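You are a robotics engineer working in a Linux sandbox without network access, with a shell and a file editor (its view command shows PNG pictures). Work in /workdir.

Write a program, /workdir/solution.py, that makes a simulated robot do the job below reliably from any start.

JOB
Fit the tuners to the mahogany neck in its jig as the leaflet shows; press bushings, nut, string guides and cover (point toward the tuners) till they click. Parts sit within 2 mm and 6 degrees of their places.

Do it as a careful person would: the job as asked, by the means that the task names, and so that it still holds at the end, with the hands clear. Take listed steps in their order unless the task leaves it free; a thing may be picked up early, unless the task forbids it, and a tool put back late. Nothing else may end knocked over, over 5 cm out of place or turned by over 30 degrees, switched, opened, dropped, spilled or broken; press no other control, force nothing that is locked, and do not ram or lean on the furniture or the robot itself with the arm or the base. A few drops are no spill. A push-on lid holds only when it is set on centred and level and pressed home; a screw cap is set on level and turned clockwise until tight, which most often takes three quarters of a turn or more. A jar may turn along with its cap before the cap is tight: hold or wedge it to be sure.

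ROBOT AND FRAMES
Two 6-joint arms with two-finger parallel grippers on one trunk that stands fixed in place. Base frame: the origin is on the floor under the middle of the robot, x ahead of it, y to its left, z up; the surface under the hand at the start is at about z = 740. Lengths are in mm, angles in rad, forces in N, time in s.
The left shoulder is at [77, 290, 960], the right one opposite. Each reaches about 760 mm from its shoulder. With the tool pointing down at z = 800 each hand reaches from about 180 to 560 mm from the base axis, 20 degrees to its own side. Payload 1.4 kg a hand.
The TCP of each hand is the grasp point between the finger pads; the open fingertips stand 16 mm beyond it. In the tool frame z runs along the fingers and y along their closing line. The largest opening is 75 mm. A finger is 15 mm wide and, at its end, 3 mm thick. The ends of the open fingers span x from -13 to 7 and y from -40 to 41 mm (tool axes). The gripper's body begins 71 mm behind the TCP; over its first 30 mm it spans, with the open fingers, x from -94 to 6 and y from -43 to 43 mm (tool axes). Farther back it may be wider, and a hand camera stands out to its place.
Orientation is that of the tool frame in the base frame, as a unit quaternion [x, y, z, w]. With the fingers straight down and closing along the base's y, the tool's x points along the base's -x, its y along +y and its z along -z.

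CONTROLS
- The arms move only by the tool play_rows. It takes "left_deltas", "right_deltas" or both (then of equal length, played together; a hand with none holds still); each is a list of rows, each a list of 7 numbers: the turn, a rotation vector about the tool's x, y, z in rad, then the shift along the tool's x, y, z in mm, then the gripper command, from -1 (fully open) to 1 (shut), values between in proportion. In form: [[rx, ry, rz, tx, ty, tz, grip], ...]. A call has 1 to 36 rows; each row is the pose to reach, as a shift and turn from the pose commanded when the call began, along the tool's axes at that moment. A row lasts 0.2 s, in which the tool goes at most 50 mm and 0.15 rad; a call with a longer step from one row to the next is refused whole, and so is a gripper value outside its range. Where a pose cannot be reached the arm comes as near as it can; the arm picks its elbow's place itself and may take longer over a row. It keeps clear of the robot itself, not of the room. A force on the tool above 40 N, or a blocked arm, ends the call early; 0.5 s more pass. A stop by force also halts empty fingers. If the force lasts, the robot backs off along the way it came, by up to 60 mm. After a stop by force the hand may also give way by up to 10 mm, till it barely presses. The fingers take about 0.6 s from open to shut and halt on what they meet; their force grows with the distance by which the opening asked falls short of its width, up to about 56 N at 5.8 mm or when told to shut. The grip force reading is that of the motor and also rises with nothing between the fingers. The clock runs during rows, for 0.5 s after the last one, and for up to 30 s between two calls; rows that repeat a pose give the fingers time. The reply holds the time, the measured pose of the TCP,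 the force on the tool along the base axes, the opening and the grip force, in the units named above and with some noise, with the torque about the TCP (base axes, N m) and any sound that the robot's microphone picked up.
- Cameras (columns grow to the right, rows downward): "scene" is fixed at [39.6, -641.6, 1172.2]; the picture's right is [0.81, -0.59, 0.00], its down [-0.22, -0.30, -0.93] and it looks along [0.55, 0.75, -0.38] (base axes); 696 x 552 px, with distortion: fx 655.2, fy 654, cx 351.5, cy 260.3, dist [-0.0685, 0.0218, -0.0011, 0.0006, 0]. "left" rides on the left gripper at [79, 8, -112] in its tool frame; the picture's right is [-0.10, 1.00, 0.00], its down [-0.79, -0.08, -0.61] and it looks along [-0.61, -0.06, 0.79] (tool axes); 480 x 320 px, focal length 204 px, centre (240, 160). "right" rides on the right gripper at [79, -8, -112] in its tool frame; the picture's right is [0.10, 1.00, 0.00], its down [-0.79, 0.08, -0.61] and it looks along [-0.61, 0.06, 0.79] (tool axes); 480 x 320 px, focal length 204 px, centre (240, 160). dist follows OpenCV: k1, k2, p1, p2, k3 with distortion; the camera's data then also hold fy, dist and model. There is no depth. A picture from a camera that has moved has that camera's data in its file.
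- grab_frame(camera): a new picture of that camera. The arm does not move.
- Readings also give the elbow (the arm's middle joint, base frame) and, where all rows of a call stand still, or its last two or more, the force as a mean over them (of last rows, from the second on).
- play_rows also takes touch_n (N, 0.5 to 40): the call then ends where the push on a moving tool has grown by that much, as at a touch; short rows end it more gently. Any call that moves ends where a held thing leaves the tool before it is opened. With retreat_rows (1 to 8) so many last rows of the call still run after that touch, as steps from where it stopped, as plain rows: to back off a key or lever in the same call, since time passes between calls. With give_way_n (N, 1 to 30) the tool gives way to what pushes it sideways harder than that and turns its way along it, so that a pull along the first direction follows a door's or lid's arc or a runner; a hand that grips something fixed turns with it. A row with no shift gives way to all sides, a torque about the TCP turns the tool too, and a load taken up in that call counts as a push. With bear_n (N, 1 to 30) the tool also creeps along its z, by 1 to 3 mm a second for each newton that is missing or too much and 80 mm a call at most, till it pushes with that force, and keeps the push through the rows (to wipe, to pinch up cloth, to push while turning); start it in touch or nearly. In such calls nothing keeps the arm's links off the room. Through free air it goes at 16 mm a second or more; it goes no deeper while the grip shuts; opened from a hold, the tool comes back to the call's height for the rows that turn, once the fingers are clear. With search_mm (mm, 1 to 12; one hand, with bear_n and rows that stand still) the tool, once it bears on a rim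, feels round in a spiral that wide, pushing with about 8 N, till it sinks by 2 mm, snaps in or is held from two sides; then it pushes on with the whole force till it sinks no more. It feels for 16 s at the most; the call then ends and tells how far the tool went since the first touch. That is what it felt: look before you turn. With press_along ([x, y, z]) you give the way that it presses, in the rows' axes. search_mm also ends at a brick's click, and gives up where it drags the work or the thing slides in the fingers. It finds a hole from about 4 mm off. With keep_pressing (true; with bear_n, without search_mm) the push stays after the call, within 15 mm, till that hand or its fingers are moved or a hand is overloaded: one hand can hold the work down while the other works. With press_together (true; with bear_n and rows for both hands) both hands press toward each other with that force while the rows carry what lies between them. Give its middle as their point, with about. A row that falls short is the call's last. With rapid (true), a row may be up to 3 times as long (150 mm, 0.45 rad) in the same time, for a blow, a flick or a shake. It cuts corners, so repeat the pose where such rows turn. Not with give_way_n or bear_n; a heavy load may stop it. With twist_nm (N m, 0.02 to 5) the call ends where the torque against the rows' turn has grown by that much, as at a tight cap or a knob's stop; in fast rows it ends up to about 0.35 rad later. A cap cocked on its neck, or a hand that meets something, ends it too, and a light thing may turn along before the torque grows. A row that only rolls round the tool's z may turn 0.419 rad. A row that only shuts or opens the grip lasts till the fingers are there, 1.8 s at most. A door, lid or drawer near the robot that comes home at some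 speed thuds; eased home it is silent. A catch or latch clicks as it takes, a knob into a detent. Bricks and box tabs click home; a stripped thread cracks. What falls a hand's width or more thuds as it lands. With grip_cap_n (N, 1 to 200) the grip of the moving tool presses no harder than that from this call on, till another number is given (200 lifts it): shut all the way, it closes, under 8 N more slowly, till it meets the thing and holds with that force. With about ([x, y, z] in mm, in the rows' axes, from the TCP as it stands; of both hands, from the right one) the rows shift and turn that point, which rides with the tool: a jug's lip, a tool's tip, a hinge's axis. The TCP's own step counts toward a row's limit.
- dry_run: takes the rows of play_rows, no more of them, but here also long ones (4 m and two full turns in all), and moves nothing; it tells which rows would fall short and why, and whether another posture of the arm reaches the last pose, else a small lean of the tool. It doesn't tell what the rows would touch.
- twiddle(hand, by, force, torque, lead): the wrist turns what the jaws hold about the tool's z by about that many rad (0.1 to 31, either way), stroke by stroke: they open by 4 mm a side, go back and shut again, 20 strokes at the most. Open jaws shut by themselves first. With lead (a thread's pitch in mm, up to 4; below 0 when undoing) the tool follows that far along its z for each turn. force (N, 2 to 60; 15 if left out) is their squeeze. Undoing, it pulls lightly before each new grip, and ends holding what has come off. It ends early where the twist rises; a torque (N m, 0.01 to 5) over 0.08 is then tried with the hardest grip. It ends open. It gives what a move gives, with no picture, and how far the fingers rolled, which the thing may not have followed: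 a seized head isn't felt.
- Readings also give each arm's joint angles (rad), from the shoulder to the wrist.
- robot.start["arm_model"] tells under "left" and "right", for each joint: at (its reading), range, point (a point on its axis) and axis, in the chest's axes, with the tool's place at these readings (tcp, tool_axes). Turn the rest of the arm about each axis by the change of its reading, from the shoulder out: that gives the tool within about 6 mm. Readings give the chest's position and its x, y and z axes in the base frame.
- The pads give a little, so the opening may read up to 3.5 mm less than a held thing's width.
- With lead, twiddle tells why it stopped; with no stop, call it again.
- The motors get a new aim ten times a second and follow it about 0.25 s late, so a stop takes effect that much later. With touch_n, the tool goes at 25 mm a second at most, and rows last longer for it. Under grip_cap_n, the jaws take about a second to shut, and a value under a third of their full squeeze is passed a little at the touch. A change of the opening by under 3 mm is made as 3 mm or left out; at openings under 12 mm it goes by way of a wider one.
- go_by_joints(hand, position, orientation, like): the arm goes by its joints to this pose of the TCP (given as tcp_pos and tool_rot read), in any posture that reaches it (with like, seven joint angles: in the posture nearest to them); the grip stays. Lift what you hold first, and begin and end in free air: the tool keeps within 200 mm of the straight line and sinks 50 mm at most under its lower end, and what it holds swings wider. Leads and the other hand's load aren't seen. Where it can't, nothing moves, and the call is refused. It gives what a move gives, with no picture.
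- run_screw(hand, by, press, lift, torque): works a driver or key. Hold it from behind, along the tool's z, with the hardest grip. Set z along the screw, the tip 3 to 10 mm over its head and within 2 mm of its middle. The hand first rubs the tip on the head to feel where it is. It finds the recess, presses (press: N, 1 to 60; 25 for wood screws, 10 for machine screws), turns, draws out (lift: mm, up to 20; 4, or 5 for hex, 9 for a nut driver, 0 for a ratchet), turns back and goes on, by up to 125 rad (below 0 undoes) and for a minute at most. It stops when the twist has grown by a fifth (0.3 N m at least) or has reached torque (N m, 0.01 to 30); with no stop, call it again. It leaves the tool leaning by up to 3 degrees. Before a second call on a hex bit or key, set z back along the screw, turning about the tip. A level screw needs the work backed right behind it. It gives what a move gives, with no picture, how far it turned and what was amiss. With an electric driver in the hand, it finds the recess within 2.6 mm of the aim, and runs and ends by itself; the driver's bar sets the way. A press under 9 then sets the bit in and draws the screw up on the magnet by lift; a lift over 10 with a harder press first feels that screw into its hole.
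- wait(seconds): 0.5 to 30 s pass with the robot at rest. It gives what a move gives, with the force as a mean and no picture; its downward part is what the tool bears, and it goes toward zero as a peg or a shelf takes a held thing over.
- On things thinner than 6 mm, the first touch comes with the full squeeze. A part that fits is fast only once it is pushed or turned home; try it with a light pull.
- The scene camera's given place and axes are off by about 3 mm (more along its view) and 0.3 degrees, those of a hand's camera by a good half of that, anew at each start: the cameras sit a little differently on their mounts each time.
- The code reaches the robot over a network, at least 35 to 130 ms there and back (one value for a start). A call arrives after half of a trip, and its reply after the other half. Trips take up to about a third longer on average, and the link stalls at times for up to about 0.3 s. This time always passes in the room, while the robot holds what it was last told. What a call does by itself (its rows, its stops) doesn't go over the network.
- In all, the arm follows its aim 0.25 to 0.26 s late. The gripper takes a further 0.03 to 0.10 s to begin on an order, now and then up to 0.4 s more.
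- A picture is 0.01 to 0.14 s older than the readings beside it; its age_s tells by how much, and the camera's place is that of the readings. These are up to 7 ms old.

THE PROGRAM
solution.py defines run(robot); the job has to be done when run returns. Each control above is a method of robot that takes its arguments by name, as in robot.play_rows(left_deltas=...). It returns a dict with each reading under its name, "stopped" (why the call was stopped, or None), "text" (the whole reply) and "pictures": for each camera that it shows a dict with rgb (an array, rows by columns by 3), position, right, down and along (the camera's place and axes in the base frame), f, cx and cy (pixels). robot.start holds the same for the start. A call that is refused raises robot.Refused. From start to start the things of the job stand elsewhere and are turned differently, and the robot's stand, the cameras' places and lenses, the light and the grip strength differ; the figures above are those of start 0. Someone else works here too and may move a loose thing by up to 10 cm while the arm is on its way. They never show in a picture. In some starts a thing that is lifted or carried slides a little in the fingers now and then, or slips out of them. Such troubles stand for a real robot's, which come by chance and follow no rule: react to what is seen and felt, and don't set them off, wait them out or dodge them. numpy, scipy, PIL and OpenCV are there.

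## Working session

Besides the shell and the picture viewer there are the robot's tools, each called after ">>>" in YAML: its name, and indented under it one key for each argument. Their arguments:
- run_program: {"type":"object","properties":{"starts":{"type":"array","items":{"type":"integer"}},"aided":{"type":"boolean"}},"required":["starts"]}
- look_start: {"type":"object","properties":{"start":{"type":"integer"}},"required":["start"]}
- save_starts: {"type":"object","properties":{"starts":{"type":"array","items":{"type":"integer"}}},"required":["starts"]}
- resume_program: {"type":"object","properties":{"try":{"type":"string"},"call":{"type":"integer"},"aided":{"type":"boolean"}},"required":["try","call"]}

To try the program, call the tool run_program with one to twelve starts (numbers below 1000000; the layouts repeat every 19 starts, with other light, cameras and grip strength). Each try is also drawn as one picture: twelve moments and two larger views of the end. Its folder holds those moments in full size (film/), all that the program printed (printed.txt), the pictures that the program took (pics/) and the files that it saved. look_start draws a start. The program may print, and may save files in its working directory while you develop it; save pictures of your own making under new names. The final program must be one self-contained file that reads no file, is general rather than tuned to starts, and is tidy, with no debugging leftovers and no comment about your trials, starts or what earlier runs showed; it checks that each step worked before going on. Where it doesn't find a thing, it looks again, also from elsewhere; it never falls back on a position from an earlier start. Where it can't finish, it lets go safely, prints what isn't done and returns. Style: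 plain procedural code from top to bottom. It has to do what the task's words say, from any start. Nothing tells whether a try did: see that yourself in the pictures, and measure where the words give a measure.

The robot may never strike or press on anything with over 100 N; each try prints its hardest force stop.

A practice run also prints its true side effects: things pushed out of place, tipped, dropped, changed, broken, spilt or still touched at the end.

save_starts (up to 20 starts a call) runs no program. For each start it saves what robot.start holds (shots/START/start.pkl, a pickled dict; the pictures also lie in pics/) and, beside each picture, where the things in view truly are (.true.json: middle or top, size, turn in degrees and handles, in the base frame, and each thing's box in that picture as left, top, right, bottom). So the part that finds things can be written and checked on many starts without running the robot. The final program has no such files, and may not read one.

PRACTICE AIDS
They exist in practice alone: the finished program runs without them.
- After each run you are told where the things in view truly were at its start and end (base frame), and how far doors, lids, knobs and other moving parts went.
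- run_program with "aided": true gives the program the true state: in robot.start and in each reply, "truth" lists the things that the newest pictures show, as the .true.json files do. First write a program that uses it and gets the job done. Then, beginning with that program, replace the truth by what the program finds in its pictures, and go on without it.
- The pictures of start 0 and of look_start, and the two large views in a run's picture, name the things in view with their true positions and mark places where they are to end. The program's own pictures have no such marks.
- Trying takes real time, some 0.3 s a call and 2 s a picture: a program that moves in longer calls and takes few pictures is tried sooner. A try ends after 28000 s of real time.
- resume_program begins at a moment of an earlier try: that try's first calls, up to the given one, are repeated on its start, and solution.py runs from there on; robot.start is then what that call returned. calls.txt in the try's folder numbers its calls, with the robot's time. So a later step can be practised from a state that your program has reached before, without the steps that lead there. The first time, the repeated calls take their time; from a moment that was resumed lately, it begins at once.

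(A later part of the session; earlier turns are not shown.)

```bash
cd /workdir && cat src/a_base.py src/e_motion.py
```

```text
"""Fits tuners, neck, bushings, nut, cover and string guides as the leaflet shows.

Lengths are in mm and angles in rad. Poses are 4 x 4 matrices in the bench frame: the origin lies
on the floor under the middle of the blue nest, y runs along the jig toward the heel, z is up.
"""
import cv2
import numpy as np
from scipy.spatial.transform import Rotation


class Record:
    """A bundle of named values."""

    def __init__(self, **values):
        vars(self).update(values)


S = Record()  # all that the program knows about the robot and the bench
HANDS = ("left", "right")
SIDE = {"left": 1.0, "right": -1.0}
X, Y, Z = np.eye(3)
DEG = np.pi / 180


class Setback(Exception):
    """A step did not work out and has to be tried afresh."""


# ---------------------------------------------------------------- geometry

def turn(vector):
    return Rotation.from_rotvec(vector).as_matrix()


def turn_of(matrix):
    return Rotation.from_matrix(matrix[..., :3, :3]).as_rotvec()


def pose(rotation=np.eye(3), position=(0, 0, 0)):
    rotation, position = np.asarray(rotation, float), np.asarray(position, float)
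    result = np.zeros(np.broadcast_shapes(rotation.shape[:-2], position.shape[:-1]) + (4, 4))
    result[..., :3, :3], result[..., :3, 3], result[..., 3, 3] = rotation, position, 1
    return result


def inverse(frame):
    return np.linalg.inv(frame)


def apply(frame, points):
    return points @ np.swapaxes(frame[..., :3, :3], -1, -2) + frame[..., None, :3, 3]


def shifted(frame, shift):
    return pose(frame[..., :3, :3], frame[..., :3, 3] + shift)


def twisted(frame, twist, centre=None):
    """The frame turned by twist[:3] about the centre and shifted by twist[3:]."""
    centre = frame[:3, 3] if centre is None else centre
    rotation = turn(twist[:3])
    return pose(rotation @ frame[:3, :3], rotation @ (frame[:3, 3] - centre) + centre + twist[3:])


def twist_between(start, end):
    return np.r_[turn_of(end[:3, :3] @ start[:3, :3].T), end[:3, 3] - start[:3, 3]]


def length(vectors):
    return np.sqrt(np.sum(np.square(vectors), axis=-1))


def unit(vectors):
    return vectors / (length(vectors)[..., None] + 1e-12)


def pointing_down(yaw=0.0, pitch=0.0, roll=0.0):
    """Tool orientation; a positive pitch swings the fingers away from the hand's camera."""
    return turn(Z * yaw) @ turn(-Y * pitch) @ turn(X * roll) @ np.diag([-1.0, 1, -1])


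# ---------------------------------------------------------------- arm model

JOINTS = [0, 1, 3, 4, 5, 6]
LOWER = np.array([-2.583, -1.536, 0.035, -1.536, 0.035, -2.059])
UPPER = np.array([3.019, 2.059, 3.054, 1.536, 3.107, 2.059])
WRIST = np.array([-43.0, 0, -167])
UPPER_ARM, FOREARM, WRIST_LINK, ELBOW_BEND = 264.0, 252.2, 73.5, 0.2402


def joint_angles(hand, tool):
    """Inverse kinematics for tool poses in the base frame; NaN where out of reach."""
    side, rotation = SIDE[hand], tool[..., :3, :3]
    wrist = tool[..., :3, 3] + rotation @ WRIST - [60, 300 * side, 960]
    azimuth = np.arctan2(wrist[..., 1], wrist[..., 0])
    out = np.stack([np.cos(azimuth), np.sin(azimuth), 0 * azimuth], -1)
    across = np.stack([-out[..., 1], out[..., 0], 0 * azimuth], -1)
    fingers = rotation[..., 2]
    dip = np.arctan2(np.sum(fingers * out, -1), fingers[..., 2]) % (2 * np.pi)
    swing = np.pi / 2 + side * np.arcsin(np.clip(np.sum(fingers * across, -1), -1, 1))
    axis = -np.cos(dip)[..., None] * out + np.sin(dip)[..., None] * Z
    roll = np.arctan2(np.sum(axis * rotation[..., 1], -1), -np.sum(axis * rotation[..., 0], -1))
    radius = np.hypot(wrist[..., 0], wrist[..., 1]) - 20 - WRIST_LINK * np.sin(dip)
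    height = wrist[..., 2] - WRIST_LINK * np.cos(dip)
    cosine = (radius**2 + height**2 - UPPER_ARM**2 - FOREARM**2) / (2 * UPPER_ARM * FOREARM)
    bend = np.arccos(np.where(abs(cosine) < 1, cosine, np.nan))
    lift = np.arctan2(radius, height) - np.arctan2(FOREARM * np.sin(bend), UPPER_ARM + FOREARM * np.cos(bend))
    elbow = bend + ELBOW_BEND
    return np.stack([-side * azimuth, lift, elbow, dip - lift - elbow, swing, -side * roll], -1)


def joint_axes(hand, angles):
    """The axis of each joint, a point on each axis, and the tool's pose, in the base frame."""
    model, frame = S.arm[hand].model, np.eye(4)
    axes, points = unit(np.array(model["axis"])[JOINTS]), np.array(model["point"])[JOINTS] + 960 * Z
    for k, rotation in enumerate(turn(axes * (angles - np.array(model["at"])[JOINTS])[:, None])):
        step = pose(rotation, points[k] - rotation @ points[k])
        axes[k], points[k] = frame[:3, :3] @ axes[k], frame[:3, :3] @ points[k] + frame[:3, 3]
        frame = frame @ step
    rest = pose(turn(turn_of(np.transpose(model["tool_axes"]))), model["tcp"] + 960 * Z)
    return axes, points, frame @ rest


# The readings differ from the truth by joint offsets, sag, backlash, the camera's mount, the arm's
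# foot and a remainder that changes with posture. A Kalman filter holds these for both arms, along
# with the errors in the poses of the bodies whose edges serve as landmarks.
REMAINDER = np.array([0.002] * 3 + [0.45] * 3)
ARM_MEAN = np.r_[np.zeros(6), [0.0007, 0.001, 0.009, 0.017], [-0.0026] + [-0.0007] * 5, np.zeros(6),
                 [0, -0.012, 0, 0, 0, 0], np.zeros(6)]
ARM_SPREAD = np.r_[[0.012] * 3 + [0.04] * 3, [0.001, 0.001, 0.006, 0.01], [0.001] * 6,
                   [0.004] * 3 + [2.0] * 3, [0.008] * 3 + [6.0] * 3, REMAINDER]
ARM_STATE = {"left": slice(0, 34), "right": slice(34, 68)}
BODY_STATE = {"strip": slice(68, 74), "board": slice(74, 80), "neck": slice(80, 86), "jig": slice(86, 92)}
STATE_SIZE = 92


def error_modes(hand, reading, angles, slack):
    """How each of the arm's errors turns and shifts the tool, as twists about the read TCP."""
    axes, points, _ = joint_axes(hand, angles)
    rotation, centre = reading[:3, :3], reading[:3, 3]
    joints = np.c_[axes, np.cross(axes, centre - points)].T
    wrist = centre + rotation @ WRIST
    places = np.array([(points[1] + points[2]) / 2, (points[2] + points[3]) / 2, (points[3] + wrist) / 2,
                       wrist + 20 * rotation[:, 2], centre + rotation @ [-35, 0, -90]])
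    weights = -9.81e-3 * np.outer([1.2, 1.0, 0.45, 0.4, 0.7], Z)
    torques = [np.cross(places[k - 1:] - points[k], weights[k - 1:]).sum(0) @ axes[k] for k in range(1, 5)]
    foot = np.eye(6)
    foot[3:, :3] = np.cross(np.eye(3), centre - points[0]).T
    return np.c_[joints, joints[:, 1:5] * torques, joints * slack, np.kron(np.eye(2), rotation), foot, np.eye(6)]


def true_camera(hand, reading, angles, slack):
    """Where the hand's camera is in the bench frame when the arm reads like this."""
    twist = error_modes(hand, reading, angles, slack) @ S.state[ARM_STATE[hand]]
    return shifted(twisted(reading @ S.arm[hand].mount, twist, reading[:3, 3]), -S.origin)


def tool_pose(hand):
    arm = S.arm[hand]
    return true_camera(hand, arm.reading, arm.angles, arm.slack) @ arm.tool_in_camera


def reading_for(hand, tool):
    """What the arm has to read for its tool to be truly at this pose."""
    arm, reading = S.arm[hand], shifted(tool, S.origin)
    for _ in range(3):
        angles = joint_angles(hand, reading)
        angles = np.where(np.isnan(angles), arm.angles, angles)
        slack = np.clip(arm.slack + (angles - arm.angles) / 0.003, -1, 1)
        reading = reading @ inverse(true_camera(hand, reading, angles, slack) @ arm.tool_in_camera) @ tool
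    return reading


def loosen(hand, amount):
    """Forgets this share of the remainder in the arm's error."""
    part = slice(ARM_STATE[hand].stop - 6, ARM_STATE[hand].stop)
    keep = np.sqrt(max(1 - amount, 0))
    S.state[part] *= keep
    S.spread[part] *= keep
    S.spread[:, part] *= keep
    S.spread[part, part] += np.diag(amount * REMAINDER**2)


def take_readings(reply):
    for hand, arm in S.arm.items():
        angles = np.array(reply[hand + "_joint angles"])[JOINTS]
        change = angles - arm.angles
        arm.slack = np.clip(arm.slack + np.where(abs(change) > 0.0015, change, 0) / 0.003, -1, 1)
        if abs(change).max() > 0.0015:
            loosen(hand, 1 - 0.93 * np.exp(-length(change) / 0.3))
        arm.angles = angles
        arm.reading = pose(Rotation.from_quat(reply[hand + "_tool_rot"]).as_matrix(), reply[hand + "_tcp_pos"])
        arm.width = reply[hand + "_grip_width"]
        arm.force = np.array(reply[hand + "_ft_force"])
    S.reply = reply


def forget():
    """Starts the filter afresh."""
    S.state, S.body = np.r_[ARM_MEAN, ARM_MEAN, np.zeros(24)], {}
    S.spread = np.diag(np.r_[ARM_SPREAD, ARM_SPREAD, np.ones(24)] ** 2)


def begin(robot):
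    S.robot, S.arm, S.active, S.origin = robot, {}, None, np.array([440.0, -70, 0])
    S.clicks, S.missed_at, S.searches, S.setbacks = 0, None, 0, 0
    S.shapes, S.neck_known = part_shapes(), False
    S.grips = part_grips()
    forget()
    for hand in HANDS:
        side = SIDE[hand]
        along, right = np.array([-0.609, -0.061 * side, 0.791]), np.array([-0.0998 * side, 0.995, 0])
        mount = pose(turn(turn_of(np.c_[right, np.cross(along, right), along])), [79, 8 * side, -112])
        S.arm[hand] = Record(model=robot.start["arm_model"][hand], mount=mount, tool_in_camera=inverse(mount),
                             angles=np.array(robot.start[hand + "_joint angles"])[JOINTS], slack=np.zeros(6),
                             lag=np.zeros(6), windup=np.zeros(6), load=0.0, grip=-1.0, held=None, mat=None, pictures=0)
    take_readings(robot.start)


# ---------------------------------------------------------------- moving the arms

STIFFNESS = np.array([80, 80, 80, 10, 10, 10]) * 1e3  # of the joints, in N mm a rad
PARKED = {"left": pose(pointing_down(0.6), (250, 500, 930)), "right": pose(pointing_down(-0.6), (250, -520, 930))}


def other(hand):
    return HANDS[hand == "left"]


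def reach_cost(hand, tools):
    """How awkward these tool poses are for the arm; infinite where it can't take them."""
    angles = joint_angles(hand, shifted(tools, S.origin))
    offsets = S.state[ARM_STATE[hand]][:6]
    room = np.minimum(angles - offsets - LOWER, UPPER - angles + offsets).min(-1)
    cost = 5 * np.maximum(1.55 - angles[..., 2], 0) ** 2 + 12 * np.maximum(0.3 - room, 0) ** 2
    return np.where((room > 0.06) & (angles[..., 2] > 0.62), cost, np.inf)


def with_lag(hand, reading, angles, lag):
    """The command that lies ahead of a reading by these joint angles, and by those that bear the load."""
    axes, points, frame = joint_axes(hand, angles)
    strain = np.cross(axes, reading[:3, 3] - points)[:, 2] * S.arm[hand].load / STIFFNESS
    return joint_axes(hand, angles + lag + strain)[2] @ inverse(frame) @ reading


def rows_for(hand, start, commands):
    steps = inverse(start) @ np.array(commands)
    turns = turn_of(steps)
    for before, vector in zip(turns, turns[1:]):
        if length(vector - before) > np.pi:
            vector -= 2 * np.pi * unit(vector)
    return np.c_[turns, steps[:, :3, 3], np.full(len(steps), S.arm[hand].grip)].tolist()


def play(hand, rows, **options):
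    """Plays rows, counts the clicks that are heard, and notices when a part leaves the fingers."""
    steps = np.vstack([np.r_[np.zeros(6), rows[0][6]], rows])
    splits = np.maximum(length(np.diff(steps[:, :3], axis=0)) / 0.14, length(np.diff(steps[:, 3:6], axis=0)) / 45).astype(int) + 1
    rows = np.vstack([np.linspace(before, row, count + 1)[1:] for before, row, count in zip(steps, steps[1:], splits)])[:36]
    reply = S.robot.play_rows(**{hand + "_deltas": rows.tolist()}, **options)
    take_readings(reply)
    S.clicks += any(sound in line for line in reply["text"].splitlines() if "heard" in line for sound in ("snap", "click"))
    if reply["stopped"]:
        S.arm[hand].lag, S.arm[hand].windup = np.zeros(6), np.zeros(6)
    for each in HANDS:
        check_grip(each)
    return reply


def check_grip(hand):
    arm = S.arm[hand]
    if arm.held and not max(arm.held.width - 4.5, 2.5) < arm.width < arm.held.width + 2.5:
        note("lost", width=arm.width, at=tool_pose(hand)[:3, 3])
        kind, arm.held, arm.load = arm.held.kind, None, 0.0
        S.missed_at = None if kind == "neck" else tool_pose(hand)[:3, 3]
        raise Setback(f"the {kind} isn't in the fingers as it should be")


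def friction_band(angles):
    """How far each joint trails its command while it turns; the shoulder's friction grows with its load."""
    spread = UPPER_ARM * np.sin(angles[1]) + FOREARM * np.sin(angles[1] + angles[2] - ELBOW_BEND)
    return np.array([0.004, 0.004 + 2.4e-5 * spread, 0.0085, 0.0065, 0.006, 0.005])


def follow(hand, readings, **options):
    """Leads the arm through these readings, allowing for the friction in its joints.

    arm.lag tells where each joint's command stands in the band within which the joint sticks,
    and arm.windup how far it has gone beyond that while the tool was held up.
    """
    arm = S.arm[hand]
    path = joint_angles(hand, np.array([arm.reading, *readings]))
    path = np.where(np.isnan(path), arm.angles, path)
    start, commands = with_lag(hand, arm.reading, path[0], arm.lag + arm.windup), []
    for reading, before, angles in zip(readings, path, path[1:]):
        pull = np.clip(abs(angles - before) / 0.001 - 0.3, 0, 1)
        arm.lag = arm.lag + pull * (np.sign(angles - before) * friction_band(angles) - arm.lag)
        commands.append(with_lag(hand, reading, angles, arm.lag))
    arm.windup = np.zeros(6)
    return play(hand, rows_for(hand, start, commands), **options)


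def jacobian(hand, point):
    """The twist about a point of the tool that each joint makes."""
    arm = S.arm[hand]
    axes, points, _ = joint_axes(hand, arm.angles)
    lever = (arm.reading @ np.r_[point, 1])[:3] - points
    return np.c_[axes, np.cross(axes, lever)].T


def nudge(hand, tool, point=12 * Z, stiffness=70.0, pace=3.0, **options):
    """A small move that brings a point of the tool to its place, at the cost of a slight turn.

    Turning a joint backward is unsure, so joints that would have to are left out where others can do the job.
    """
    arm, now = S.arm[hand], tool_pose(hand)
    miss = twist_between(now @ pose(position=point), tool @ pose(position=point))
    weights = np.r_[np.broadcast_to(stiffness, 3), 1, 1, 1]
    slopes, band = jacobian(hand, point) * weights[:, None], friction_band(arm.angles)
    best = (np.inf, None)
    for used in np.ndindex((2,) * 6):
        active = slopes * used
        step = np.linalg.solve(active.T @ active + 400 * np.eye(6), active.T @ (weights * miss))
        doubt = (0.14 * abs(np.sign(step) * band - arm.lag) + 0.0003) * used
        cost = np.sum((weights * miss - active @ step) ** 2) + np.sum((slopes * doubt) ** 2) + 400 * step @ step
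        best = min(best, (cost, step), key=lambda option: option[0])
    step, start, angles = best[1], arm.reading, arm.angles
    edge = np.where(step != 0, np.sign(step) * band, arm.lag)
    lag = arm.lag + 0.8 * (edge - arm.lag)
    count, unwound = int(length(miss[3:]) / pace) + 1, arm.windup * (miss[5] > 0.5)
    commands = [with_lag(hand, start, angles, lag + step * (k + 1) / count) for k in range(count)]
    reply = play(hand, rows_for(hand, with_lag(hand, start, angles, arm.lag + unwound), commands), **options)
    moved = arm.angles - angles
    note("nudge", ask=(step * 1e3).round().astype(int).tolist(), cmd=((lag + step - arm.lag - unwound) * 1e3).round().astype(int).tolist(), got=(moved * 1e3).round().astype(int).tolist())
    if not reply["stopped"]:
        ahead = lag + step - moved
        arm.lag = np.where((moved * step > 0) & (abs(moved) > 0.0015), edge, np.clip(ahead, -band, band))
        held_up = slopes[5] @ (moved - step) > min(1.0, -0.6 * miss[5]) and miss[5] < -0.5
        arm.windup = np.clip(arm.windup - unwound + ahead - arm.lag, -0.05, 0.05) * held_up
    return reply


def press(hand, point, forces):
    """Pushes straight down through a point of the tool, harder each time, until something clicks.

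    Each joint is wound up by just the torque that it has to bear, so that the soft wrist doesn't fold.
    """
    arm = S.arm[hand]
    start, angles, strain = arm.reading, arm.angles, -jacobian(hand, point)[5] / STIFFNESS
    command, clicks = with_lag(hand, start, angles, arm.lag + arm.windup), S.clicks
    for force in forces:
        target = with_lag(hand, start, angles, arm.lag + force * strain)
        reply = play(hand, rows_for(hand, command, straight(command, target, 6) + [target] * 2))
        command = target
        note("press", force=force, read=arm.force, moved=twist_between(start @ pose(position=point), arm.reading @ pose(position=point)))
        if S.clicks > clicks or reply["stopped"]:
            break
    if not reply["stopped"]:
        play(hand, rows_for(hand, command, straight(command, start, 10)))
    arm.lag, arm.windup = np.zeros(6), np.zeros(6)


def bear(hand, load):
    """Winds the joints up to carry this weight."""
    arm = S.arm[hand]
    before = with_lag(hand, arm.reading, arm.angles, arm.lag)
    arm.load = load
    play(hand, rows_for(hand, before, straight(before, with_lag(hand, arm.reading, arm.angles, arm.lag), 3)))


def straight(start, end, pace):
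    twist = twist_between(start, end)
    count = int(max(length(twist[3:]) / pace, length(twist[:3]) / min(0.1, pace / 100))) + 1
    return [twisted(start, twist * k / count) for k in range(1, count + 1)]


def glide(hand, tool, pace=20.0, **options):
    """Moves the tool straight to a pose, at so many mm a row."""
    readings = straight(S.arm[hand].reading, reading_for(hand, tool), pace)
    for first in range(0, len(readings), 36):
        reply = follow(hand, readings[first:first + 36], **options)
        if reply["stopped"]:
            break
    return reply


def miss_of(hand, tool, point=12 * Z):
    """How far a point of the tool is from where it would be in this pose."""
    return (tool @ np.r_[point, 1] - tool_pose(hand) @ np.r_[point, 1])[:3]


def settle(hand, tool, across=0.8, along=1.0, tries=3, point=12 * Z, **options):
    """Nudges the tool until its point is so near its place, sideways and in height."""
    for _ in range(tries):
        miss = miss_of(hand, tool, point)
        if length(miss[:2]) < across and abs(miss[2]) < along:
            return True
        stopped = nudge(hand, tool, point, **options)["stopped"]
        note("settle", miss=miss_of(hand, tool, point), across=across, q3=S.arm[hand].angles[2])
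        if stopped:
            break
    miss = miss_of(hand, tool, point)
    return length(miss[:2]) < across and abs(miss[2]) < along


def clear_height():
    """The height at which the tool, with what it holds, passes over all that is on the bench."""
    kinds = [arm.held.kind for arm in S.arm.values() if arm.held]
    return 895.0 if "neck" in kinds else 838.0 if kinds and not kinds[0].endswith("tuner") else 850.0


def rise(hand):
    """Lifts the tool, drawing it toward the shoulder where the arm is too short."""
    tool = tool_pose(hand)
    if tool[2, 3] < clear_height() - 8:
        glide(hand, above(hand, tool, clear_height()))


def above(hand, tool, height):
    """The nearest pose at this height over a tool pose that the arm can take."""
    inward = unit((np.array([60, 300 * SIDE[hand], 0]) - S.origin - tool[:3, 3]) * [1, 1, 0])
    lifted = shifted(tool, Z * max(height - tool[2, 3], 0))
    options = np.array([twisted(lifted, np.r_[np.cross(Z, inward) * lean, inward * back])
                        for back in (0, 10, 25, 50) for lean in (0, 0.1, 0.2, 0.35)])
    return options[np.argmin(np.minimum(reach_cost(hand, options), 50) + 0.3 * np.arange(len(options)))]


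def sweep(hand, tool, pace=30.0):
    """Swings the arm through free air by its joints, never lower than on a straight line."""
    arm, goal = S.arm[hand], reading_for(hand, tool)
    start, end = arm.angles, joint_angles(hand, goal)
    if np.isnan(end).any():
        raise Setback(f"a place is out of the {hand} arm's reach")
    shares = np.linspace(0, 1, 41)
    path = np.array([joint_axes(hand, start + share * (end - start))[2] for share in shares])
    misfit = twist_between(path[0], arm.reading), twist_between(path[-1], goal)
    path = np.array([twisted(step, (1 - share) * misfit[0] + share * misfit[1]) for step, share in zip(path, shares)])
    path[:, 2, 3] = np.maximum(path[:, 2, 3], np.linspace(path[0, 2, 3], path[-1, 2, 3], 41))
    effort = np.maximum(length(np.diff(path[:, :3, 3], axis=0)) / pace, length(turn_of(inverse(path[:-1]) @ path[1:])) / (pace / 260))
    effort = np.r_[0, np.cumsum(effort + 1e-9)]
    count = int(effort[-1]) + 1
    places = np.interp(np.arange(1, count + 1) * effort[-1] / count, effort, np.arange(41))
    readings = [twisted(path[k], (place - k) * twist_between(path[k], path[k + 1]))
                for place, k in zip(places, np.minimum(places.astype(int), 39))]
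    for first in range(0, count, 24):
        if follow(hand, readings[first:first + 24])["stopped"]:
            raise Setback(f"the {hand} arm was stopped on its way")


def park(hand):
    if length(S.arm[hand].reading[:3, 3] - PARKED[hand][:3, 3]) > 60 and not S.arm[hand].held:
        rise(hand)
        sweep(hand, shifted(PARKED[hand], -S.origin))


def travel(hand, tool, pace=30.0):
    """Takes the tool up, across and down to a pose, with the other arm out of the way."""
    park(other(hand))
    S.active = hand
    rise(hand)
    sweep(hand, above(hand, tool, clear_height()), pace)
    for _ in range(2):
        if length(miss_of(hand, tool)) > 5 and glide(hand, tool, pace * 2 / 3)["stopped"]:
            raise Setback(f"the {hand} hand was stopped")
    if length(miss_of(hand, tool)) > 10:
        raise Setback(f"the {hand} hand didn't get to its place")


def can_reach(hand, tools):
    """Asks the robot whether the arm gets through these poses without meeting the robot's body."""
    arm, readings = S.arm[hand], [reading_for(hand, tool) for tool in tools]
    end = joint_angles(hand, readings[0])
    if np.isnan(end).any():
        return False
    park(other(hand))
    way = np.array([joint_axes(hand, angles)[2] for angles in np.linspace(arm.angles, end, 6)[1:-1]])
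    way[:, 2, 3] = np.maximum(way[:, 2, 3], np.linspace(arm.reading[2, 3], readings[0][2, 3], 6)[1:-1])
    reply = S.robot.dry_run(**{hand + "_deltas": rows_for(hand, arm.reading, [*way, *readings])})
    return "fall short" not in reply["text"]


def set_fingers(hand, width, **options):
    """Opens or shuts the fingers to a width; 0 shuts them with force."""
    S.arm[hand].grip = float(np.clip(1 - width / 37.5, -1, 1))
    return play(hand, [[0, 0, 0, 0, 0, 0, S.arm[hand].grip]] * 2, **options)


def viewpoint(hand, target, distance, yaw=None, steepness=18 * DEG):
    """A tool pose from which the camera sees the target from this far, well ahead of the fingers."""
    outward = target + S.origin - [60, 300 * SIDE[hand], 0]
    wanted = np.arctan2(outward[1], outward[0]) if yaw is None else yaw
    options, costs = [], []
    for swing in np.arange(-90, 91, 15) * DEG:
        for pitch in np.arange(-20, 41, 10) * DEG:
            rotation = pointing_down(wanted + swing, pitch)
            sight = rotation @ [-np.sin(steepness), 0, np.cos(steepness)]
            options.append(pose(rotation, target - distance * sight - rotation @ S.arm[hand].mount[:3, 3]))
            costs.append(abs(swing) + 2 * abs(pitch))
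    options = np.array(options)
    options[:, 2, 3] = np.maximum(options[:, 2, 3], 825)
    nearness = np.maximum(170 - (options @ S.arm[hand].mount)[:, 0, 3] - S.origin[0], 0) / 20
    costs = costs + reach_cost(hand, options) + nearness
    return options[np.argmin(costs)], np.min(costs)
```

```bash
cd /workdir && cat src/g_plan.py src/h_handle.py
```

```text
# ---------------------------------------------------------------- choosing grips

def gripper_points():
    """Points on the lower part of a finger (y from its inner face), on its upper part, and on the body."""
    def finger(levels, spacing):
        rows = []
        for z in levels:
            low, high, thick = (np.interp(-z, -FINGER_SECTIONS[:, 0], FINGER_SECTIONS[:, k]) for k in (1, 2, 3))
            across = np.linspace(low, high, int((high - low) / spacing) + 2)
            rows += [(x, y, z) for x in across for y in ((0, thick) if x in (low, high) or z == 16 else (thick,))]
        return np.array(rows)

    body = [(x, y, z) for x in (-94, 20) for y in (-43, -21, 0, 21, 43) for z in (-71, -101, -190)]
    body += [(79 + x, y, -112 + z) for x, z in ((15, 13), (-13, 15), (18, -18)) for y in (-24, -8, 8, 24)]
    return finger((16, 13, 10, 6, 2, -2, -6), 4), finger((-11, -18, -25, -33, -42, -51, -60), 14), np.array(body)


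LOWER_FINGER, UPPER_FINGER, BODY_POINTS = gripper_points()
OPENING = 7.0  # by this much the fingers stand wider than a part as they come and go


def grip_choices(kind, holds):
    """Tool poses in a part's frame. A hold is (its centre, the fingers' closing lines, its width, depths in the pads)."""
    tools, widths, costs = [], [], []
    for centre, lines, width, depths in holds:
        spots = np.array([(x, 0, 16 - depth) for x in (-2.5, 0.5, 3.3) for depth in depths] + [(x, 0, 16 - depths[0]) for x in (-4.2, 4.8)])
        inside = np.minimum(16 - spots[:, 2], np.minimum(6 - spots[:, 0], 0.8 * (spots[:, 0] + 5) + 0.6 * (16 - spots[:, 2])))
        for line in lines:
            for pitch in np.arange(-180, 180, 6) * DEG:
                rotation = turn(line) @ pointing_down(0, pitch)
                frames = pose(rotation, centre - spots @ rotation.T)
                x, y, z = np.moveaxis(apply(inverse(frames), S.shapes[kind].skin[:, :3]), -1, 0)
                fouled = (abs(y) > width / 2 + 0.3) & (abs(y) < width / 2 + 11 + 0.2 * (16 - z)) & (z < 17.5) & (x < 7.5) & (x > -6.5 - 0.8 * (16 - z))
                clear = ~fouled.any(1)
                tools += list(frames[clear])
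                widths += [width] * clear.sum()
                costs += list(0.25 * np.maximum(4.2 - inside[clear], 0) ** 2 + 0.02 * abs(spots[clear, 0] - 0.5))
    tools, widths = np.array(tools), np.array(widths)
    return Record(tools=tools, widths=widths, costs=np.array(costs), righting=righting_costs(kind, tools, widths + OPENING))


def righting_costs(kind, tools, openings):
    """For each grip, the cost of standing the part upright on the table with it."""
    up, slack = S.shapes[kind].rests[0]
    if up[2] < 1:
        return np.inf
    return np.min([table_cost(rested(kind, turn(tools[:, :3, 1] * share * slack * DEG), TABLE * Z) @ tools, openings) + 2.5 * share**2
                   for share in (-1, -0.5, 0, 0.5, 1)], 0)


def part_grips():
    around = np.outer(np.arange(0, 360, 15) * DEG, Z)
    along_x, along_y, along_z = around[6::12], around[::12], np.outer([-90 * DEG, 90 * DEG], X)
    post = [((0, 0, 27), around, 5.8, (7,))]
    holds = {"far tuner": post, "near tuner": post,
             "bushing": [((0, 0, 6.9), around, 14.1, (1.3, 2.2, 3, 3.8, 5)), ((0, 0, 2.6), around, 9.1, (1.4, 2.4))],
             "guide": [((0, 0, 14.1), around, 11.3, (2.2, 3, 3.8, 5, 7)), ((0, 0, 7.4), around, 7.0, (1.4, 2.2))],
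             "nut": [*(((0, 0, z), along_x, 43.0, (1.2, 1.8, 2.6, 3.6, 5)) for z in (3, 4.8, 6.6)),
                     ((0, 0, 8), along_y, 4.9, (1.4, 2.2, 3)), ((0, 0, 4.8), along_z, 9.6, (1.0, 1.6))],
             "cover": [((0, -0.7, 7.5), along_y, 36.1, (1, 2.2, 3, 3.8)), ((0, 7.3, 7.5), along_x, 20.8, (1, 2.2, 3, 3.8)),
                       ((0, -4.7, 7.5), along_x, 18.0, (1, 2.2, 3)), ((0, 0, 2.2), along_y, 21.3, (1.4, 2.2, 3))]}
    return {kind: grip_choices(kind, holds[kind]) for kind in holds}


def map_obstacles(ignored=None):
    """Heights of the bench and of all parts but one, widened a little and a lot."""
    map_ground()
    heights = S.ground.copy()
    for part in S.parts:
        if part is not ignored:
            points = apply(part.frame, S.shapes[part.kind].skin[:, :3])
            cells = np.clip((points[:, :2] - MAP_CORNER + 0.5).astype(int), 0, np.subtract(MAP_SIZE, 1))
            np.maximum.at(heights, tuple(cells.T), points[:, 2])
    x, y = np.arange(MAP_SIZE[0]) + MAP_CORNER[0], np.arange(MAP_SIZE[1]) + MAP_CORNER[1]
    leaflet = TABLE + np.outer(np.clip(2.4 * (x - 205), 0, 300), y > -105)
    heights = np.maximum(heights, leaflet).astype(np.float32)
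    S.obstacles = [cv2.dilate(heights, cv2.getStructuringElement(cv2.MORPH_ELLIPSE, (size, size))) for size in (3, 7, 13)]


def clash_cost(tools, openings, obstacles=None):
    """How close the gripper comes to things in these poses; infinite where it would touch them."""
    def gap(points, heights):
        world = apply(tools.astype(np.float32), points.astype(np.float32))
        return (world[..., 2] - ground_at(world, heights)).min(-1)

    def both(finger):
        points = finger + np.reshape(openings, (-1, 1, 1)) * Y / 2
        return np.concatenate([points, points * [1, -1, 1]], 1)

    tight, wide, wider = obstacles or S.obstacles
    tips, near = gap(both(LOWER_FINGER), tight), gap(both(LOWER_FINGER), wide)
    rest = np.minimum(gap(both(UPPER_FINGER), wider), gap(BODY_POINTS, wider) - 3)
    cost = 0.5 * np.maximum(1.8 - tips, 0) ** 2 + np.clip(0.5 - near, 0, 2) + 0.04 * np.maximum(8 - rest, 0) ** 2
    return np.where((tips > 0.3) & (rest > 1.5), cost, np.inf)


def tilt_cost(tools):
    """A penalty for tool poses that lean; infinite where they lean too far."""
    lean, roll = np.arccos(np.clip(-tools[:, 2, 2], -1, 1)), abs(tools[:, 2, 1])
    return np.where((lean < 61 * DEG) & (roll < 0.72), 2.2 * lean**2 + 3 * roll**2, np.inf)


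def pose_cost(hand, tools, openings):
    """How poorly these tool poses suit the arm and the room round them."""
    costs, openings = tilt_cost(tools), np.broadcast_to(openings, len(tools))
    chosen = np.nonzero(costs < np.inf)[0]
    down = tools[chosen]
    costs[chosen] += reach_cost(hand, down) + 0.3 * np.minimum(reach_cost(hand, shifted(down, 30 * Z)), 10) + body_cost(down)
    chosen = np.nonzero(costs < np.inf)[0]
    costs[chosen] += clash_cost(tools[chosen], openings[chosen])
    return costs


def table_cost(tools, openings):
    """How poorly these tool poses would do over a bare table."""
    costs = tilt_cost(tools)
    chosen = np.nonzero(costs < np.inf)[0]
    costs[chosen] += clash_cost(tools[chosen], openings[chosen], [np.broadcast_to(TABLE, MAP_SIZE)] * 3)
    return costs


def handiest(tools, openings, costs, count):
    """Those of these tool poses that do best over a bare table, no two of them turned alike."""
    costs = costs + table_cost(tools, openings)
    ranked = np.argsort(costs)[:np.sum(costs < np.inf)]
    first = np.unique(np.round(tools[ranked, :3, :3].reshape(-1, 9) * 12) + 0.0, axis=0, return_index=True)[1]
    return ranked[np.sort(first)[:count]]


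def body_cost(tools):
    """A penalty for poses that bring the gripper near the robot's trunk, a wide box in front of the shoulders."""
    balls = np.array([(x, k * y, z, radius) for x, y, z, radius in ((-86, 52, -69, 31), (99, 10, -129, 17), (-16, 30, -49, 53)) for k in (1, -1)])
    points = apply(shifted(tools, S.origin), balls[:, :3])
    points[..., 1] = abs(points[..., 1])
    beyond = points - [143, 418, 863]
    room = (length(np.maximum(beyond, 0)) + np.minimum(beyond.max(-1), 0) - balls[:, 3]).min(-1)
    return np.where(room > -18, (np.maximum(16 - room, 0) / 9) ** 2, np.inf)


def upright_spin(frame):
    """The same pose of a round part, spun so that its y axis is level."""
    level = np.cross(Z, frame[:3, 2])
    level = unit(level) if length(level) > 1e-4 else Y
    return pose(np.c_[np.cross(level, frame[:3, 2]), level, frame[:3, 2]], frame[:3, 3])


def spun(frame, angles):
    return frame @ pose(turn(np.outer(angles, Z)))


def equal_goals(kind, goal):
    """The poses that are as good as the goal, by the part's symmetry."""
    count = S.shapes[kind].spins or 24
    return spun(goal, np.arange(count) * 2 * np.pi / count)


def unspun(tools):
    """The same grips on a round part, spun so that the fingers close along its y axis."""
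    return pose(turn(np.outer(np.arctan2(tools[:, 0, 1], tools[:, 1, 1]), Z))) @ tools


def finishing_costs(hand, kind, goal):
    """For each grip, the least cost of bringing the part to the goal with it."""
    grips = S.grips[kind]
    tools = grips.tools if S.shapes[kind].spins else unspun(grips.tools)
    _, first, back = np.unique(np.round(tools.reshape(-1, 16), 2) + 0.0, axis=0, return_index=True, return_inverse=True)
    return np.min([pose_cost(hand, frame @ tools[first], grips.widths[first] + OPENING) for frame in equal_goals(kind, goal)], 0)[back]


def pick_costs(hand, part):
    grips = S.grips[part.kind]
    tools = part.frame @ grips.tools
    costs = pose_cost(hand, tools, grips.widths + OPENING) + grips.costs
    for tried_hand, tried in part.failed:
        costs += (tried_hand == hand) * 4 * np.exp(-(length(tools[:, :3, :3] - tried[:3, :3]).sum(1) / 0.9) ** 2)
    return costs


def free_spots(kind, hands, near, count=4):
    """Level, empty places on the bench that suit both of these hands."""
    radius = int(S.shapes[kind].radius if kind.endswith("tuner") else S.shapes[kind].radius + 10)
    disc = cv2.getStructuringElement(cv2.MORPH_ELLIPSE, (2 * radius + 1,) * 2)
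    grid = np.array([(x, y, 0.0) for x in range(int(TABLE_FRONT) + radius + 15, 140, 8) for y in range(-300, 420, 8)])
    grid[:, 2] = ground_at(grid)
    even = ground_at(grid, cv2.dilate(S.obstacles[0], disc) - cv2.erode(S.ground, disc)) < 0.5
    spots = grid[even & (grid[:, 2] < 755) & (grid[:, 0] + S.origin[0] > 240)]
    crowding = np.maximum(ground_at(spots, cv2.dilate(S.obstacles[0], np.ones((91, 91)))) - spots[:, 2] - 10, 0)
    costs = crowding / 20 + length(spots[:, :2] - near[:2]) / 250 + 0.7 * (spots[:, 2] > TABLE + 1)
    for hand in hands:
        outward = np.arctan2(*(spots + S.origin - [60, 300 * SIDE[hand], 0])[:, 1::-1].T)
        options = [pose(turn(np.outer(outward, Z)) @ pointing_down(0, pitch), spots + 25 * Z) for pitch in (0, 0.3, 0.6)]
        costs = costs + np.min([reach_cost(hand, tools) + body_cost(tools) + 1.2 * k for k, tools in enumerate(options)], 0)
    chosen = []
    while len(chosen) < count and costs.min(initial=np.inf) < np.inf:
        chosen.append(spots[costs.argmin()])
        costs[length(spots - chosen[-1]) < 55] = np.inf
    return chosen


def rested(kind, rotations, spot):
    """Poses of a part with these orientations that just touch level ground at a spot."""
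    model = S.shapes[kind]
    positions = spot - rotations @ np.array(model.weight, float)
    positions[:, 2] = spot[2] - (rotations[:, 2] @ model.hull.T).min(1)
    return pose(rotations, positions)


def releases(kind, rest, slack, tools, openings, grip_costs):
    """Ways to let a part go within so many degrees of a resting attitude, as (tool poses, which grips, costs)."""
    which = np.arange(len(tools))
    if not S.shapes[kind].spins:
        tools, which = np.vstack([unspun(tools), pose(turn(np.pi * Z)) @ unspun(tools)]), np.tile(which, 2)
    shares = np.repeat(np.linspace(-1, 1, 9), len(tools))
    tools, which = np.tile(tools, (9, 1, 1)), np.tile(which, 9)
    rotations = turn(tools[:, :3, 1] @ rest.T * shares[:, None] * slack * DEG) @ rest
    placed, costs = rested(kind, rotations, TABLE * Z) @ tools, grip_costs[which] + 2.5 * shares**2
    chosen = handiest(placed, openings[which], costs, 40)
    return placed[chosen], which[chosen], costs[chosen]


def onward_costs(kind, rest, places, finishing):
    """For a part at rest in each of these places, the least cost of taking it to its goal, or of standing it up first."""
    grips, costs = S.grips[kind], np.full(len(places), 22 + 3 * np.arccos(rest[2, 2]))
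    tools, openings = rested(kind, rest[None], TABLE * Z) @ grips.tools, grips.widths + OPENING
    for hand in HANDS:
        extra = np.minimum(finishing[hand], 8 + grips.righting) + grips.costs
        for k in handiest(tools, openings, extra, 40):
            costs = np.minimum(costs, extra[k] + pose_cost(hand, places @ tools[k], openings[k]))
    return costs


def staging(hand, kind, tools, openings, grip_costs, goal, finishing):
    """The best way to set a part down for a fresh grip, as (which of these grips, the tool's pose, the cost)."""
    best = (None, None, np.inf)
    finisher = min(HANDS, key=lambda each: finishing[each].min())
    spots = np.reshape(free_spots(kind, {hand, finisher}, goal[:3, 3]), (-1, 1, 3))
    places = pose(turn(np.outer(np.arange(24) * 15 * DEG, Z)), spots - TABLE * Z).reshape(-1, 4, 4)
    for up, slack in S.shapes[kind].rests if len(places) else []:
        rest = with_up(np.array(up, float))
        options = releases(kind, rest, slack, tools, openings, grip_costs)
        later = onward_costs(kind, rest, places, finishing) if len(options[0]) else None
        for placed, which, cost in zip(*options):
            costs = cost + later + pose_cost(hand, places @ placed, openings[which])
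            if costs.min() < best[2]:
                best = (which, places[costs.argmin()] @ placed, costs.min())
    return best


def plan_move(part, goal, detour):
    """Chooses the hand and the grip that bring a part to its goal, or else, at the cost of a detour, a step nearer to it."""
    grips, plans = S.grips[part.kind], []
    costs = {hand: pick_costs(hand, part) for hand in HANDS}
    finishing = {hand: finishing_costs(hand, part.kind, goal) for hand in HANDS}
    for hand in HANDS:
        total = costs[hand] + finishing[hand]
        plans.append((total.min(), hand, total.argmin(), True))
    for hand in HANDS if min(plans)[0] > detour + 2 else []:
        chosen = np.nonzero(costs[hand] < min(costs[hand].min() + 8, min(plans)[0] - detour))[0]
        if len(chosen):
            which, _, cost = staging(hand, part.kind, grips.tools[chosen], grips.widths[chosen] + OPENING, costs[hand][chosen], goal, finishing)
            if cost < np.inf:
                plans.append((cost + detour, hand, chosen[which], False))
    cost, hand, index, direct = min(plans)
    if cost == np.inf:
        raise Setback(f"there is no way to grip the {part.kind}")
    return Record(hand=hand, grip=grips.tools[index], width=grips.widths[index], direct=direct, cost=cost)


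# ---------------------------------------------------------------- looking closely

def landmarks_in(cameras):
    """Roughly how many landmarks each of these cameras would have near by in its picture."""
    frames = np.array([S.body[name] for name in BODY_STATE])[S.marks[::6, 16].astype(int)]
    local = apply(inverse(cameras), apply(frames, S.marks[::6, None, :3])[:, 0])
    x, y, depth = np.moveaxis(local, -1, 0)
    return np.sum((abs(x) < 1.1 * depth) & (y > -0.75 * depth) & (y < 0.2 * depth) & (depth < 300), 1)
< truncated lines 279-286 >
...ons @ [-np.sin(0.24), 0, np.cos(0.24)]
    line = spot - sights[:, None] * np.arange(12, 90, 3.0)[:, None]
    over_shelf = spot + S.origin + sights * (SHELF[2] - spot[2]) / sights[:, 2:]
    blocked = 4 * np.any(ground_at(line) > line[..., 2] - 3, 1) + 12 * np.all(abs(over_shelf[:, :2]) < SHELF[:2] + radius / 2, 1)
    tools, costs = {}, {}
    for hand in hands:
        tools[hand] = pose(rotations, spot - sights * choices[:, 2:] - rotations @ S.arm[hand].mount[:3, 3])
        costs[hand] = (0.4 * reach_cost(hand, tools[hand]) + body_cost(tools[hand]) + choices[:, 2] / 50 + blocked
                       + 2 * abs(choices[:, 1] - 0.4) + clash_cost(shifted(tools[hand], -14 * Z), S.arm[hand].width)
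                       + 3 * np.exp(-landmarks_in(tools[hand] @ S.arm[hand].mount) / 10))
    views = []
    for _ in range(count + 3):
        hand = min(hands, key=lambda each: costs[each].min() - 1.0 * (each == S.active))
        k = costs[hand].argmin()
        if len(views) == count or costs[hand][k] == np.inf:
            break
        for each in hands:
            costs[each] += 3 * np.exp(-(length(sights - sights[k]) / 0.55) ** 2)
        costs[hand][k] = np.inf
        if can_reach(hand, [tools[hand][k]]):
            travel(hand, tools[hand][k])
            views.append(look(hand))
    if not views:
        raise Setback("no camera gets near")
    return views


def look_closer(part):
    """Replaces a loose part by what close views show there; gives the nearest such part, or None, and the views."""
    map_obstacles()
    model, spot = S.shapes[part.kind], middle_of(part)
    part.inspected = True
    views = close_views(apply(part.frame, model.hull).mean(0), model.radius)
    S.parts.remove(part)
    kinds = [kind for kind, each in S.shapes.items() if each.colour == model.colour]
    area = [(spot[k] - model.radius - 8, spot[k] + model.radius + 8) for k in (0, 1)]
    found = find_parts(views, area, kinds, S.parts)
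    S.parts += found
    note("inspect", views=views, part=part, found=found)
    nearest = min(found, key=lambda each: length(middle_of(each) - spot), default=None)
    if nearest:
        nearest.inspected, nearest.tries, nearest.failed = True, part.tries, part.failed
    return nearest, views


def inspect(part):
    """Makes sure of a loose part's pose before it is gripped."""
    seen, views = look_closer(part)
    if seen is None or seen.kind != part.kind:
        S.missed_at = None if seen else middle_of(part)
        raise Setback(f"the {part.kind} isn't where it was")
    if seen.kind == "nut":
        find_nut_top(seen, views)
    if not S.shapes[seen.kind].spins:
        seen.frame = upright_spin(seen.frame)
    return seen


def refit(kind, views, frame, modes, steps=np.zeros((0, 6))):
    """Fits a part near an expected pose, starting from that pose and from these twists of it.

    The modes are the twists by which the pose may be off.
    """
    model = S.shapes[kind]
    prior, hub = inverse(modes.T @ modes), apply(frame, np.array([model.weight], float))[0]
    twists = np.vstack([np.zeros(6), steps])
    frames = refine(model, views, np.array([twisted(frame, twist, hub) for twist in twists]), prior, False, (2.0, 1.4, 1.0, 0.8))
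    score, colour, edges = appraise(model, views, frames)
    k = np.argmax(score - 0.012 * abs(score.max()) * np.sqrt(np.sum(twists @ prior * twists, 1)))
    return Record(kind=kind, frame=frames[k], score=score[k], colour=colour[k], edges=edges[k])


def star(*sizes):
    """Twists of these sizes along each of the six axes, either way."""
    steps = np.vstack([np.diag(size) for size in sizes])
    return np.vstack([steps, -steps])[np.tile(steps.any(1), 2)]


def is_there(seen):
    return seen.colour + 2 * seen.edges > 0.45 and seen.edges > 0.12 and seen.colour > -0.15


def measure(kind, goal, rise, count):
    """How a part sits that should be at a goal, or up to so far above it; None if it isn't to be seen there."""
    model = S.shapes[kind]
    map_obstacles()
    views = close_views(apply(goal, model.hull).mean(0), model.radius, count)
    steps = np.vstack([star([0.2, 0.2, 0, 1.5, 1.5, 0]) + np.r_[np.zeros(5), lift] for lift in (0, rise)] + [np.r_[np.zeros(5), rise / 2]])
    seen = refit(kind, views, goal, np.diag([0.1, 0.1, 0.1, 2, 2, 3]), steps)
    note("measure", views=views, part=seen, off=twist_between(goal, seen.frame))
    return seen.frame if is_there(seen) else None


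def slot_signs(frame, view):
    """How much darker a nut in this pose is where its string slots would be than between them; negative if no darker."""
    sight = unit(apply(inverse(frame), view.camera[None, :3, 3])[0] - [0, 0, 9.6])
    bands = [(np.linspace((0, -1.8, 9.6), (0, 1.8, 9.6), 8), sight[2]),
             (np.linspace((0, 2.45, 8.2), (0, 2.45, 10), 8) * [1, np.sign(sight[1]), 1], abs(sight[1]))]
    places = np.linspace(-1, 1, 5)[:, None, None] + np.arange(-17.5, 18, 3.5)[:, None] + np.linspace(-0.6, 0.6, 5)
    signs = 0.0
    for band, facing in bands:
        pixels = project(view.camera, (band + places[..., None, None] * X) @ frame[:3, :3].T + frame[:3, 3])[0]
        if facing > 0.2 and not sample(view.mask, pixels, cv2.INTER_NEAREST).any():
            light = sample(view.rgb.mean(2), pixels, cv2.INTER_CUBIC)
            light = light.mean(3).min(2) / light.max()
            signs += facing * (np.mean(light[:, 1::2] - (light[:, :-1:2] + light[:, 2::2]) / 2, 1).max() - 0.05)
    return signs


def find_nut_top(nut, views):
    """Settles which long edge of the nut is its top, with more views if these leave it in doubt."""
    flipped = nut.frame @ pose(turn(np.pi * X), 9.6 * Z)
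    lead = sum(slot_signs(nut.frame, view) - slot_signs(flipped, view) for view in views)
    note("slots", lead=lead)
    if abs(lead) < 0.12:
        lead += sum(slot_signs(nut.frame, view) - slot_signs(flipped, view) for view in close_views(middle_of(nut), 22, 5))
        note("slots", lead=lead)
    if lead < 0:
        nut.frame = flipped


# ---------------------------------------------------------------- picking up and setting down

def approach_of(tool):
    """The way up that keeps a part between the open fingers."""
    return unit(Z - tool[:3, 1] * tool[2, 1])


def squeezed(kind, frame, grip):
    """A part's pose in the tool frame once the pads have lined it up as the grip intends."""
    closing = grip[:3, 1]
    wanted = frame[:3, :3].T @ Y
    closing = unit(wanted * [1, 1, 0]) if kind not in ("nut", "cover") else closing
    centre = apply(frame, grip[None, :3, 3] + 12 * grip[:3, 2])[0]
    frame = twisted(frame, np.r_[np.cross(frame[:3, :3] @ closing, Y), 0, 0, 0], centre)
    return shifted(frame, Y * (inverse(grip)[1, 3] - frame[1, 3]))


def feasible_move(part, goal, detour):
    """The best move for a part among those that the robot says it can make."""
    map_obstacles(part)
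    for _ in range(8):
        move = plan_move(part, goal, detour)
        tool = part.frame @ move.grip
        part.failed.append((move.hand, tool))
        if can_reach(move.hand, [shifted(tool, 25 * approach_of(tool)), tool]):
            return move
    raise Setback(f"no arm gets at the {part.kind}")


def pick(part, move, goal):
    hand, arm = move.hand, S.arm[move.hand]
    tool = part.frame @ move.grip
    way, height = approach_of(tool), 28 if part.kind.endswith("tuner") or part.lodged else 17
    arm.grip = 1 - (move.width + OPENING) / 37.5
    travel(hand, shifted(tool, (height + 4) * way))
    settle(hand, shifted(tool, height * way), 2.5, 3, 2, pace=6)
    view = look(hand)
    seen = refit(part.kind, [view], part.frame, np.diag([0.01, 0.01, 0.02, 1, 1, 0.1]), star([0, 0, 0, 2, 2, 0]))
    note("before", view=view, part=seen, change=twist_between(part.frame, seen.frame))
    part.lodged = False
    if not is_there(seen):
        raise Setback(f"the {part.kind} isn't where it was")
    tool = seen.frame @ move.grip
    settle(hand, shifted(tool, (height - 7) * way), 1.5, 3, 3, pace=5)
    for _ in range(3):
        settle(hand, shifted(tool, 4 * way), 1.3, 2, 3, pace=5)
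        if settle(hand, tool, 1.7, 0.8, 3):
            break
    set_fingers(hand, 0)
    reached = tool_pose(hand)
    note("shut", miss=twist_between(tool, reached), width=arm.width)
    arm.held = Record(kind=part.kind, frame=squeezed(part.kind, inverse(reached) @ seen.frame, move.grip), width=move.width, goal=goal)
    check_grip(hand)
    S.parts.remove(part)
    glide(hand, shifted(reached, 25 * way), 8)


def see_held(hand):
    """Corrects where the held part sits in the fingers: it mostly creeps a little, and now and then it slides."""
    view, held, tool = look(hand), S.arm[hand].held, tool_pose(hand)
    frame = tool @ held.frame
    hub, (x, y, z) = apply(frame, np.array([S.shapes[held.kind].weight], float))[0], tool[:3, :3].T
    swing = np.r_[y, np.cross(y, hub - tool[:3, 3] - 12 * z)]
    spin = np.r_[frame[:3, 2], np.cross(frame[:3, 2], hub - frame[:3, 3])] * held.kind.endswith("tuner")
    modes = np.array([swing, spin, np.r_[0, 0, 0, x], np.r_[0, 0, 0, z]])
    crept, slid = (refit(held.kind, [view], frame, np.vstack([modes * sizes, np.diag([0.008] * 3 + [0.25] * 3)]),
                         np.vstack([modes * sizes * share for share in (-1.5, -0.7, 0.7, 1.5)]))
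                   for sizes in np.array([[0.012, 0.06, 0.8, 0.8], [0.2, 0.15, 3, 3]])[..., None])
    seen = slid if slid.edges > max(crept.edges + 0.15, 0.36) and slid.score > crept.score else crept
    note("held", view=view, part=seen, change=twist_between(frame, seen.frame), slid=seen is slid, other=(round(crept.edges, 2), round(slid.edges, 2)))
    if seen.edges > 0.27 and is_there(seen):
        held.frame = inverse(tool) @ seen.frame


def hold_over(hand, goals, height):
    """Brings the held part over the handiest of these goals, and gives that goal."""
    held = S.arm[hand].held
    map_obstacles()
    tools = goals @ inverse(held.frame)
    costs = np.min([pose_cost(hand, shifted(tools, lift * Z), held.width + OPENING) + 2 * lift for lift in (0.5, 1.5, 3)], 0)
    for k in np.argsort(costs)[:4]:
        if costs[k] < np.inf and can_reach(hand, [shifted(tools[k], height * Z), tools[k]]):
            travel(hand, shifted(tools[k], (height + 6) * Z))
            settle(hand, shifted(tools[k], height * Z), 2, 2, 2, pace=6)
            see_held(hand)
            return goals[k]
    raise Setback(f"the {held.kind} can't be brought to its place in this grip")


def bring(hand, frame, across, along, tries):
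    """Nudges the held part to a pose, minding its foot most; gives how far the foot is then off."""
    held = S.arm[hand].held
    tool, foot = frame @ inverse(held.frame), held.frame[:3, 3]
    settle(hand, tool, across, along, tries, foot)
    return -miss_of(hand, tool, foot)


def lower_into(hand, goal, depth, taps=26):
    """Lowers the held part into a recess; as long as it lands on the rim, it is lifted and tried a little farther off."""
    rims = [depth - 0.4]
    for tap in range(taps):
        aim = turn(2.4 * tap * Z) @ X * 0.5 * np.sqrt(max(tap - 1, 0))
        before = bring(hand, shifted(goal, aim + (depth + 1.8) * Z), 0.7, 1.0, 4)
        off = aim + bring(hand, shifted(goal, aim + (depth - 5) * Z), 0, 0, 1) + (depth - 5) * Z
        note("tap", aim=aim, before=before, off=off)
        if off[2] < np.median(rims) - 0.8:
            off[2] = bring(hand, shifted(goal, off * [1, 1, 0]), 0, 0, 1)[2]
            note("sink", z=off[2])
        if off[2] < depth - 3.2:
            return
        rims.append(off[2])
    raise Setback(f"the {S.arm[hand].held.kind} won't go into its place")


def let_go(hand):
    """Opens the fingers a little and lifts them clear."""
    arm, tool = S.arm[hand], tool_pose(hand)
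    held, arm.held = arm.held, None
    S.parts.append(new_part(held.kind, tool @ held.frame, edges=1.0))
    set_fingers(hand, max(held.width + OPENING, 13))
    glide(hand, shifted(tool, 30 * approach_of(tool)), 6)
    return S.parts[-1]


def set_aside(hand):
    """Sets the held part down where it can be gripped afresh."""
    held = S.arm[hand].held
    map_obstacles()
    finishing = {each: finishing_costs(each, held.kind, held.goal) for each in HANDS}
    _, tool, cost = staging(hand, held.kind, inverse(held.frame)[None], np.array([held.width + OPENING]), np.zeros(1), held.goal, finishing)
    if cost == np.inf:
        raise Setback(f"there is nowhere to set the {held.kind} down")
    frame = hold_over(hand, (tool @ held.frame)[None], 12)
    bring(hand, shifted(frame, 4 * Z), 2, 1.5, 2)
    bring(hand, shifted(frame, -0.3 * Z), 2.5, 0.8, 2)
    note("aside", off=twist_between(frame, tool_pose(hand) @ held.frame), part=Record(kind=held.kind, frame=frame))
    return let_go(hand)


def fetch(kind, goal):
    """Gets a loose part of this kind into a hand, in a grip that serves to bring it to the goal."""
    if not loose_parts(kind):
        raise Setback(f"no loose {kind} is in sight")
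    part = min(loose_parts(kind), key=lambda each: length(middle_of(each) - goal[:3, 3]) + 300 * each.tries - 1e4 * each.lodged)
    for detour in (3.5, 5, 7, 10, 14, 20):
        part.tries += 1
        part = part if part.lodged else inspect(part)
        move, stuck = feasible_move(part, goal, detour), part.lodged
        note("plan", move=move)
        pick(part, move, goal)
        if move.direct and not stuck:
            return move.hand
        part = set_aside(move.hand)
    raise Setback(f"the {kind} won't come to hand")


def sits_well(frame, goal, round_part, across, low, high, lean):
    """Whether a pose is so near a goal: sideways, in height and in its turn."""
    off = twist_between(goal, frame)
    return length(off[3:5]) < across and low < off[5] < high and length(off[:2]) < lean and (round_part or abs(off[2]) < lean)


def found_in_place(kind, goal, rise):
    """After a setback: the part that has come to stand at a goal all the same, or None."""
    if not S.setbacks or any(part.lodged for part in S.parts):
        return None
    frame = measure(kind, goal, rise, 2)
    if frame is None or not sits_well(frame, goal, not S.shapes[kind].spins, 2.5, -2, rise, 9 * DEG):
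        return None
    part = new_part(kind, frame, edges=1.0)
    S.parts = [each for each in S.parts if each.fitted or distance_to(part, middle_of(each)) > 2.5] + [part]
    return part


def confirm(part, goal, rise, *limits):
    """Looks whether a part is in its place, and once more if it doesn't seem so; if not, it counts as loose again."""
    for count in (2, 4):
        frame = measure(part.kind, goal, rise, count)
        part.fitted = frame is not None and sits_well(frame, goal, not S.shapes[part.kind].spins, *limits)
        part.frame, part.lodged = part.frame if frame is None else frame, frame is not None and not part.fitted
        if part.fitted:
            return
    raise Setback(f"the {part.kind} doesn't sit in its place")
```

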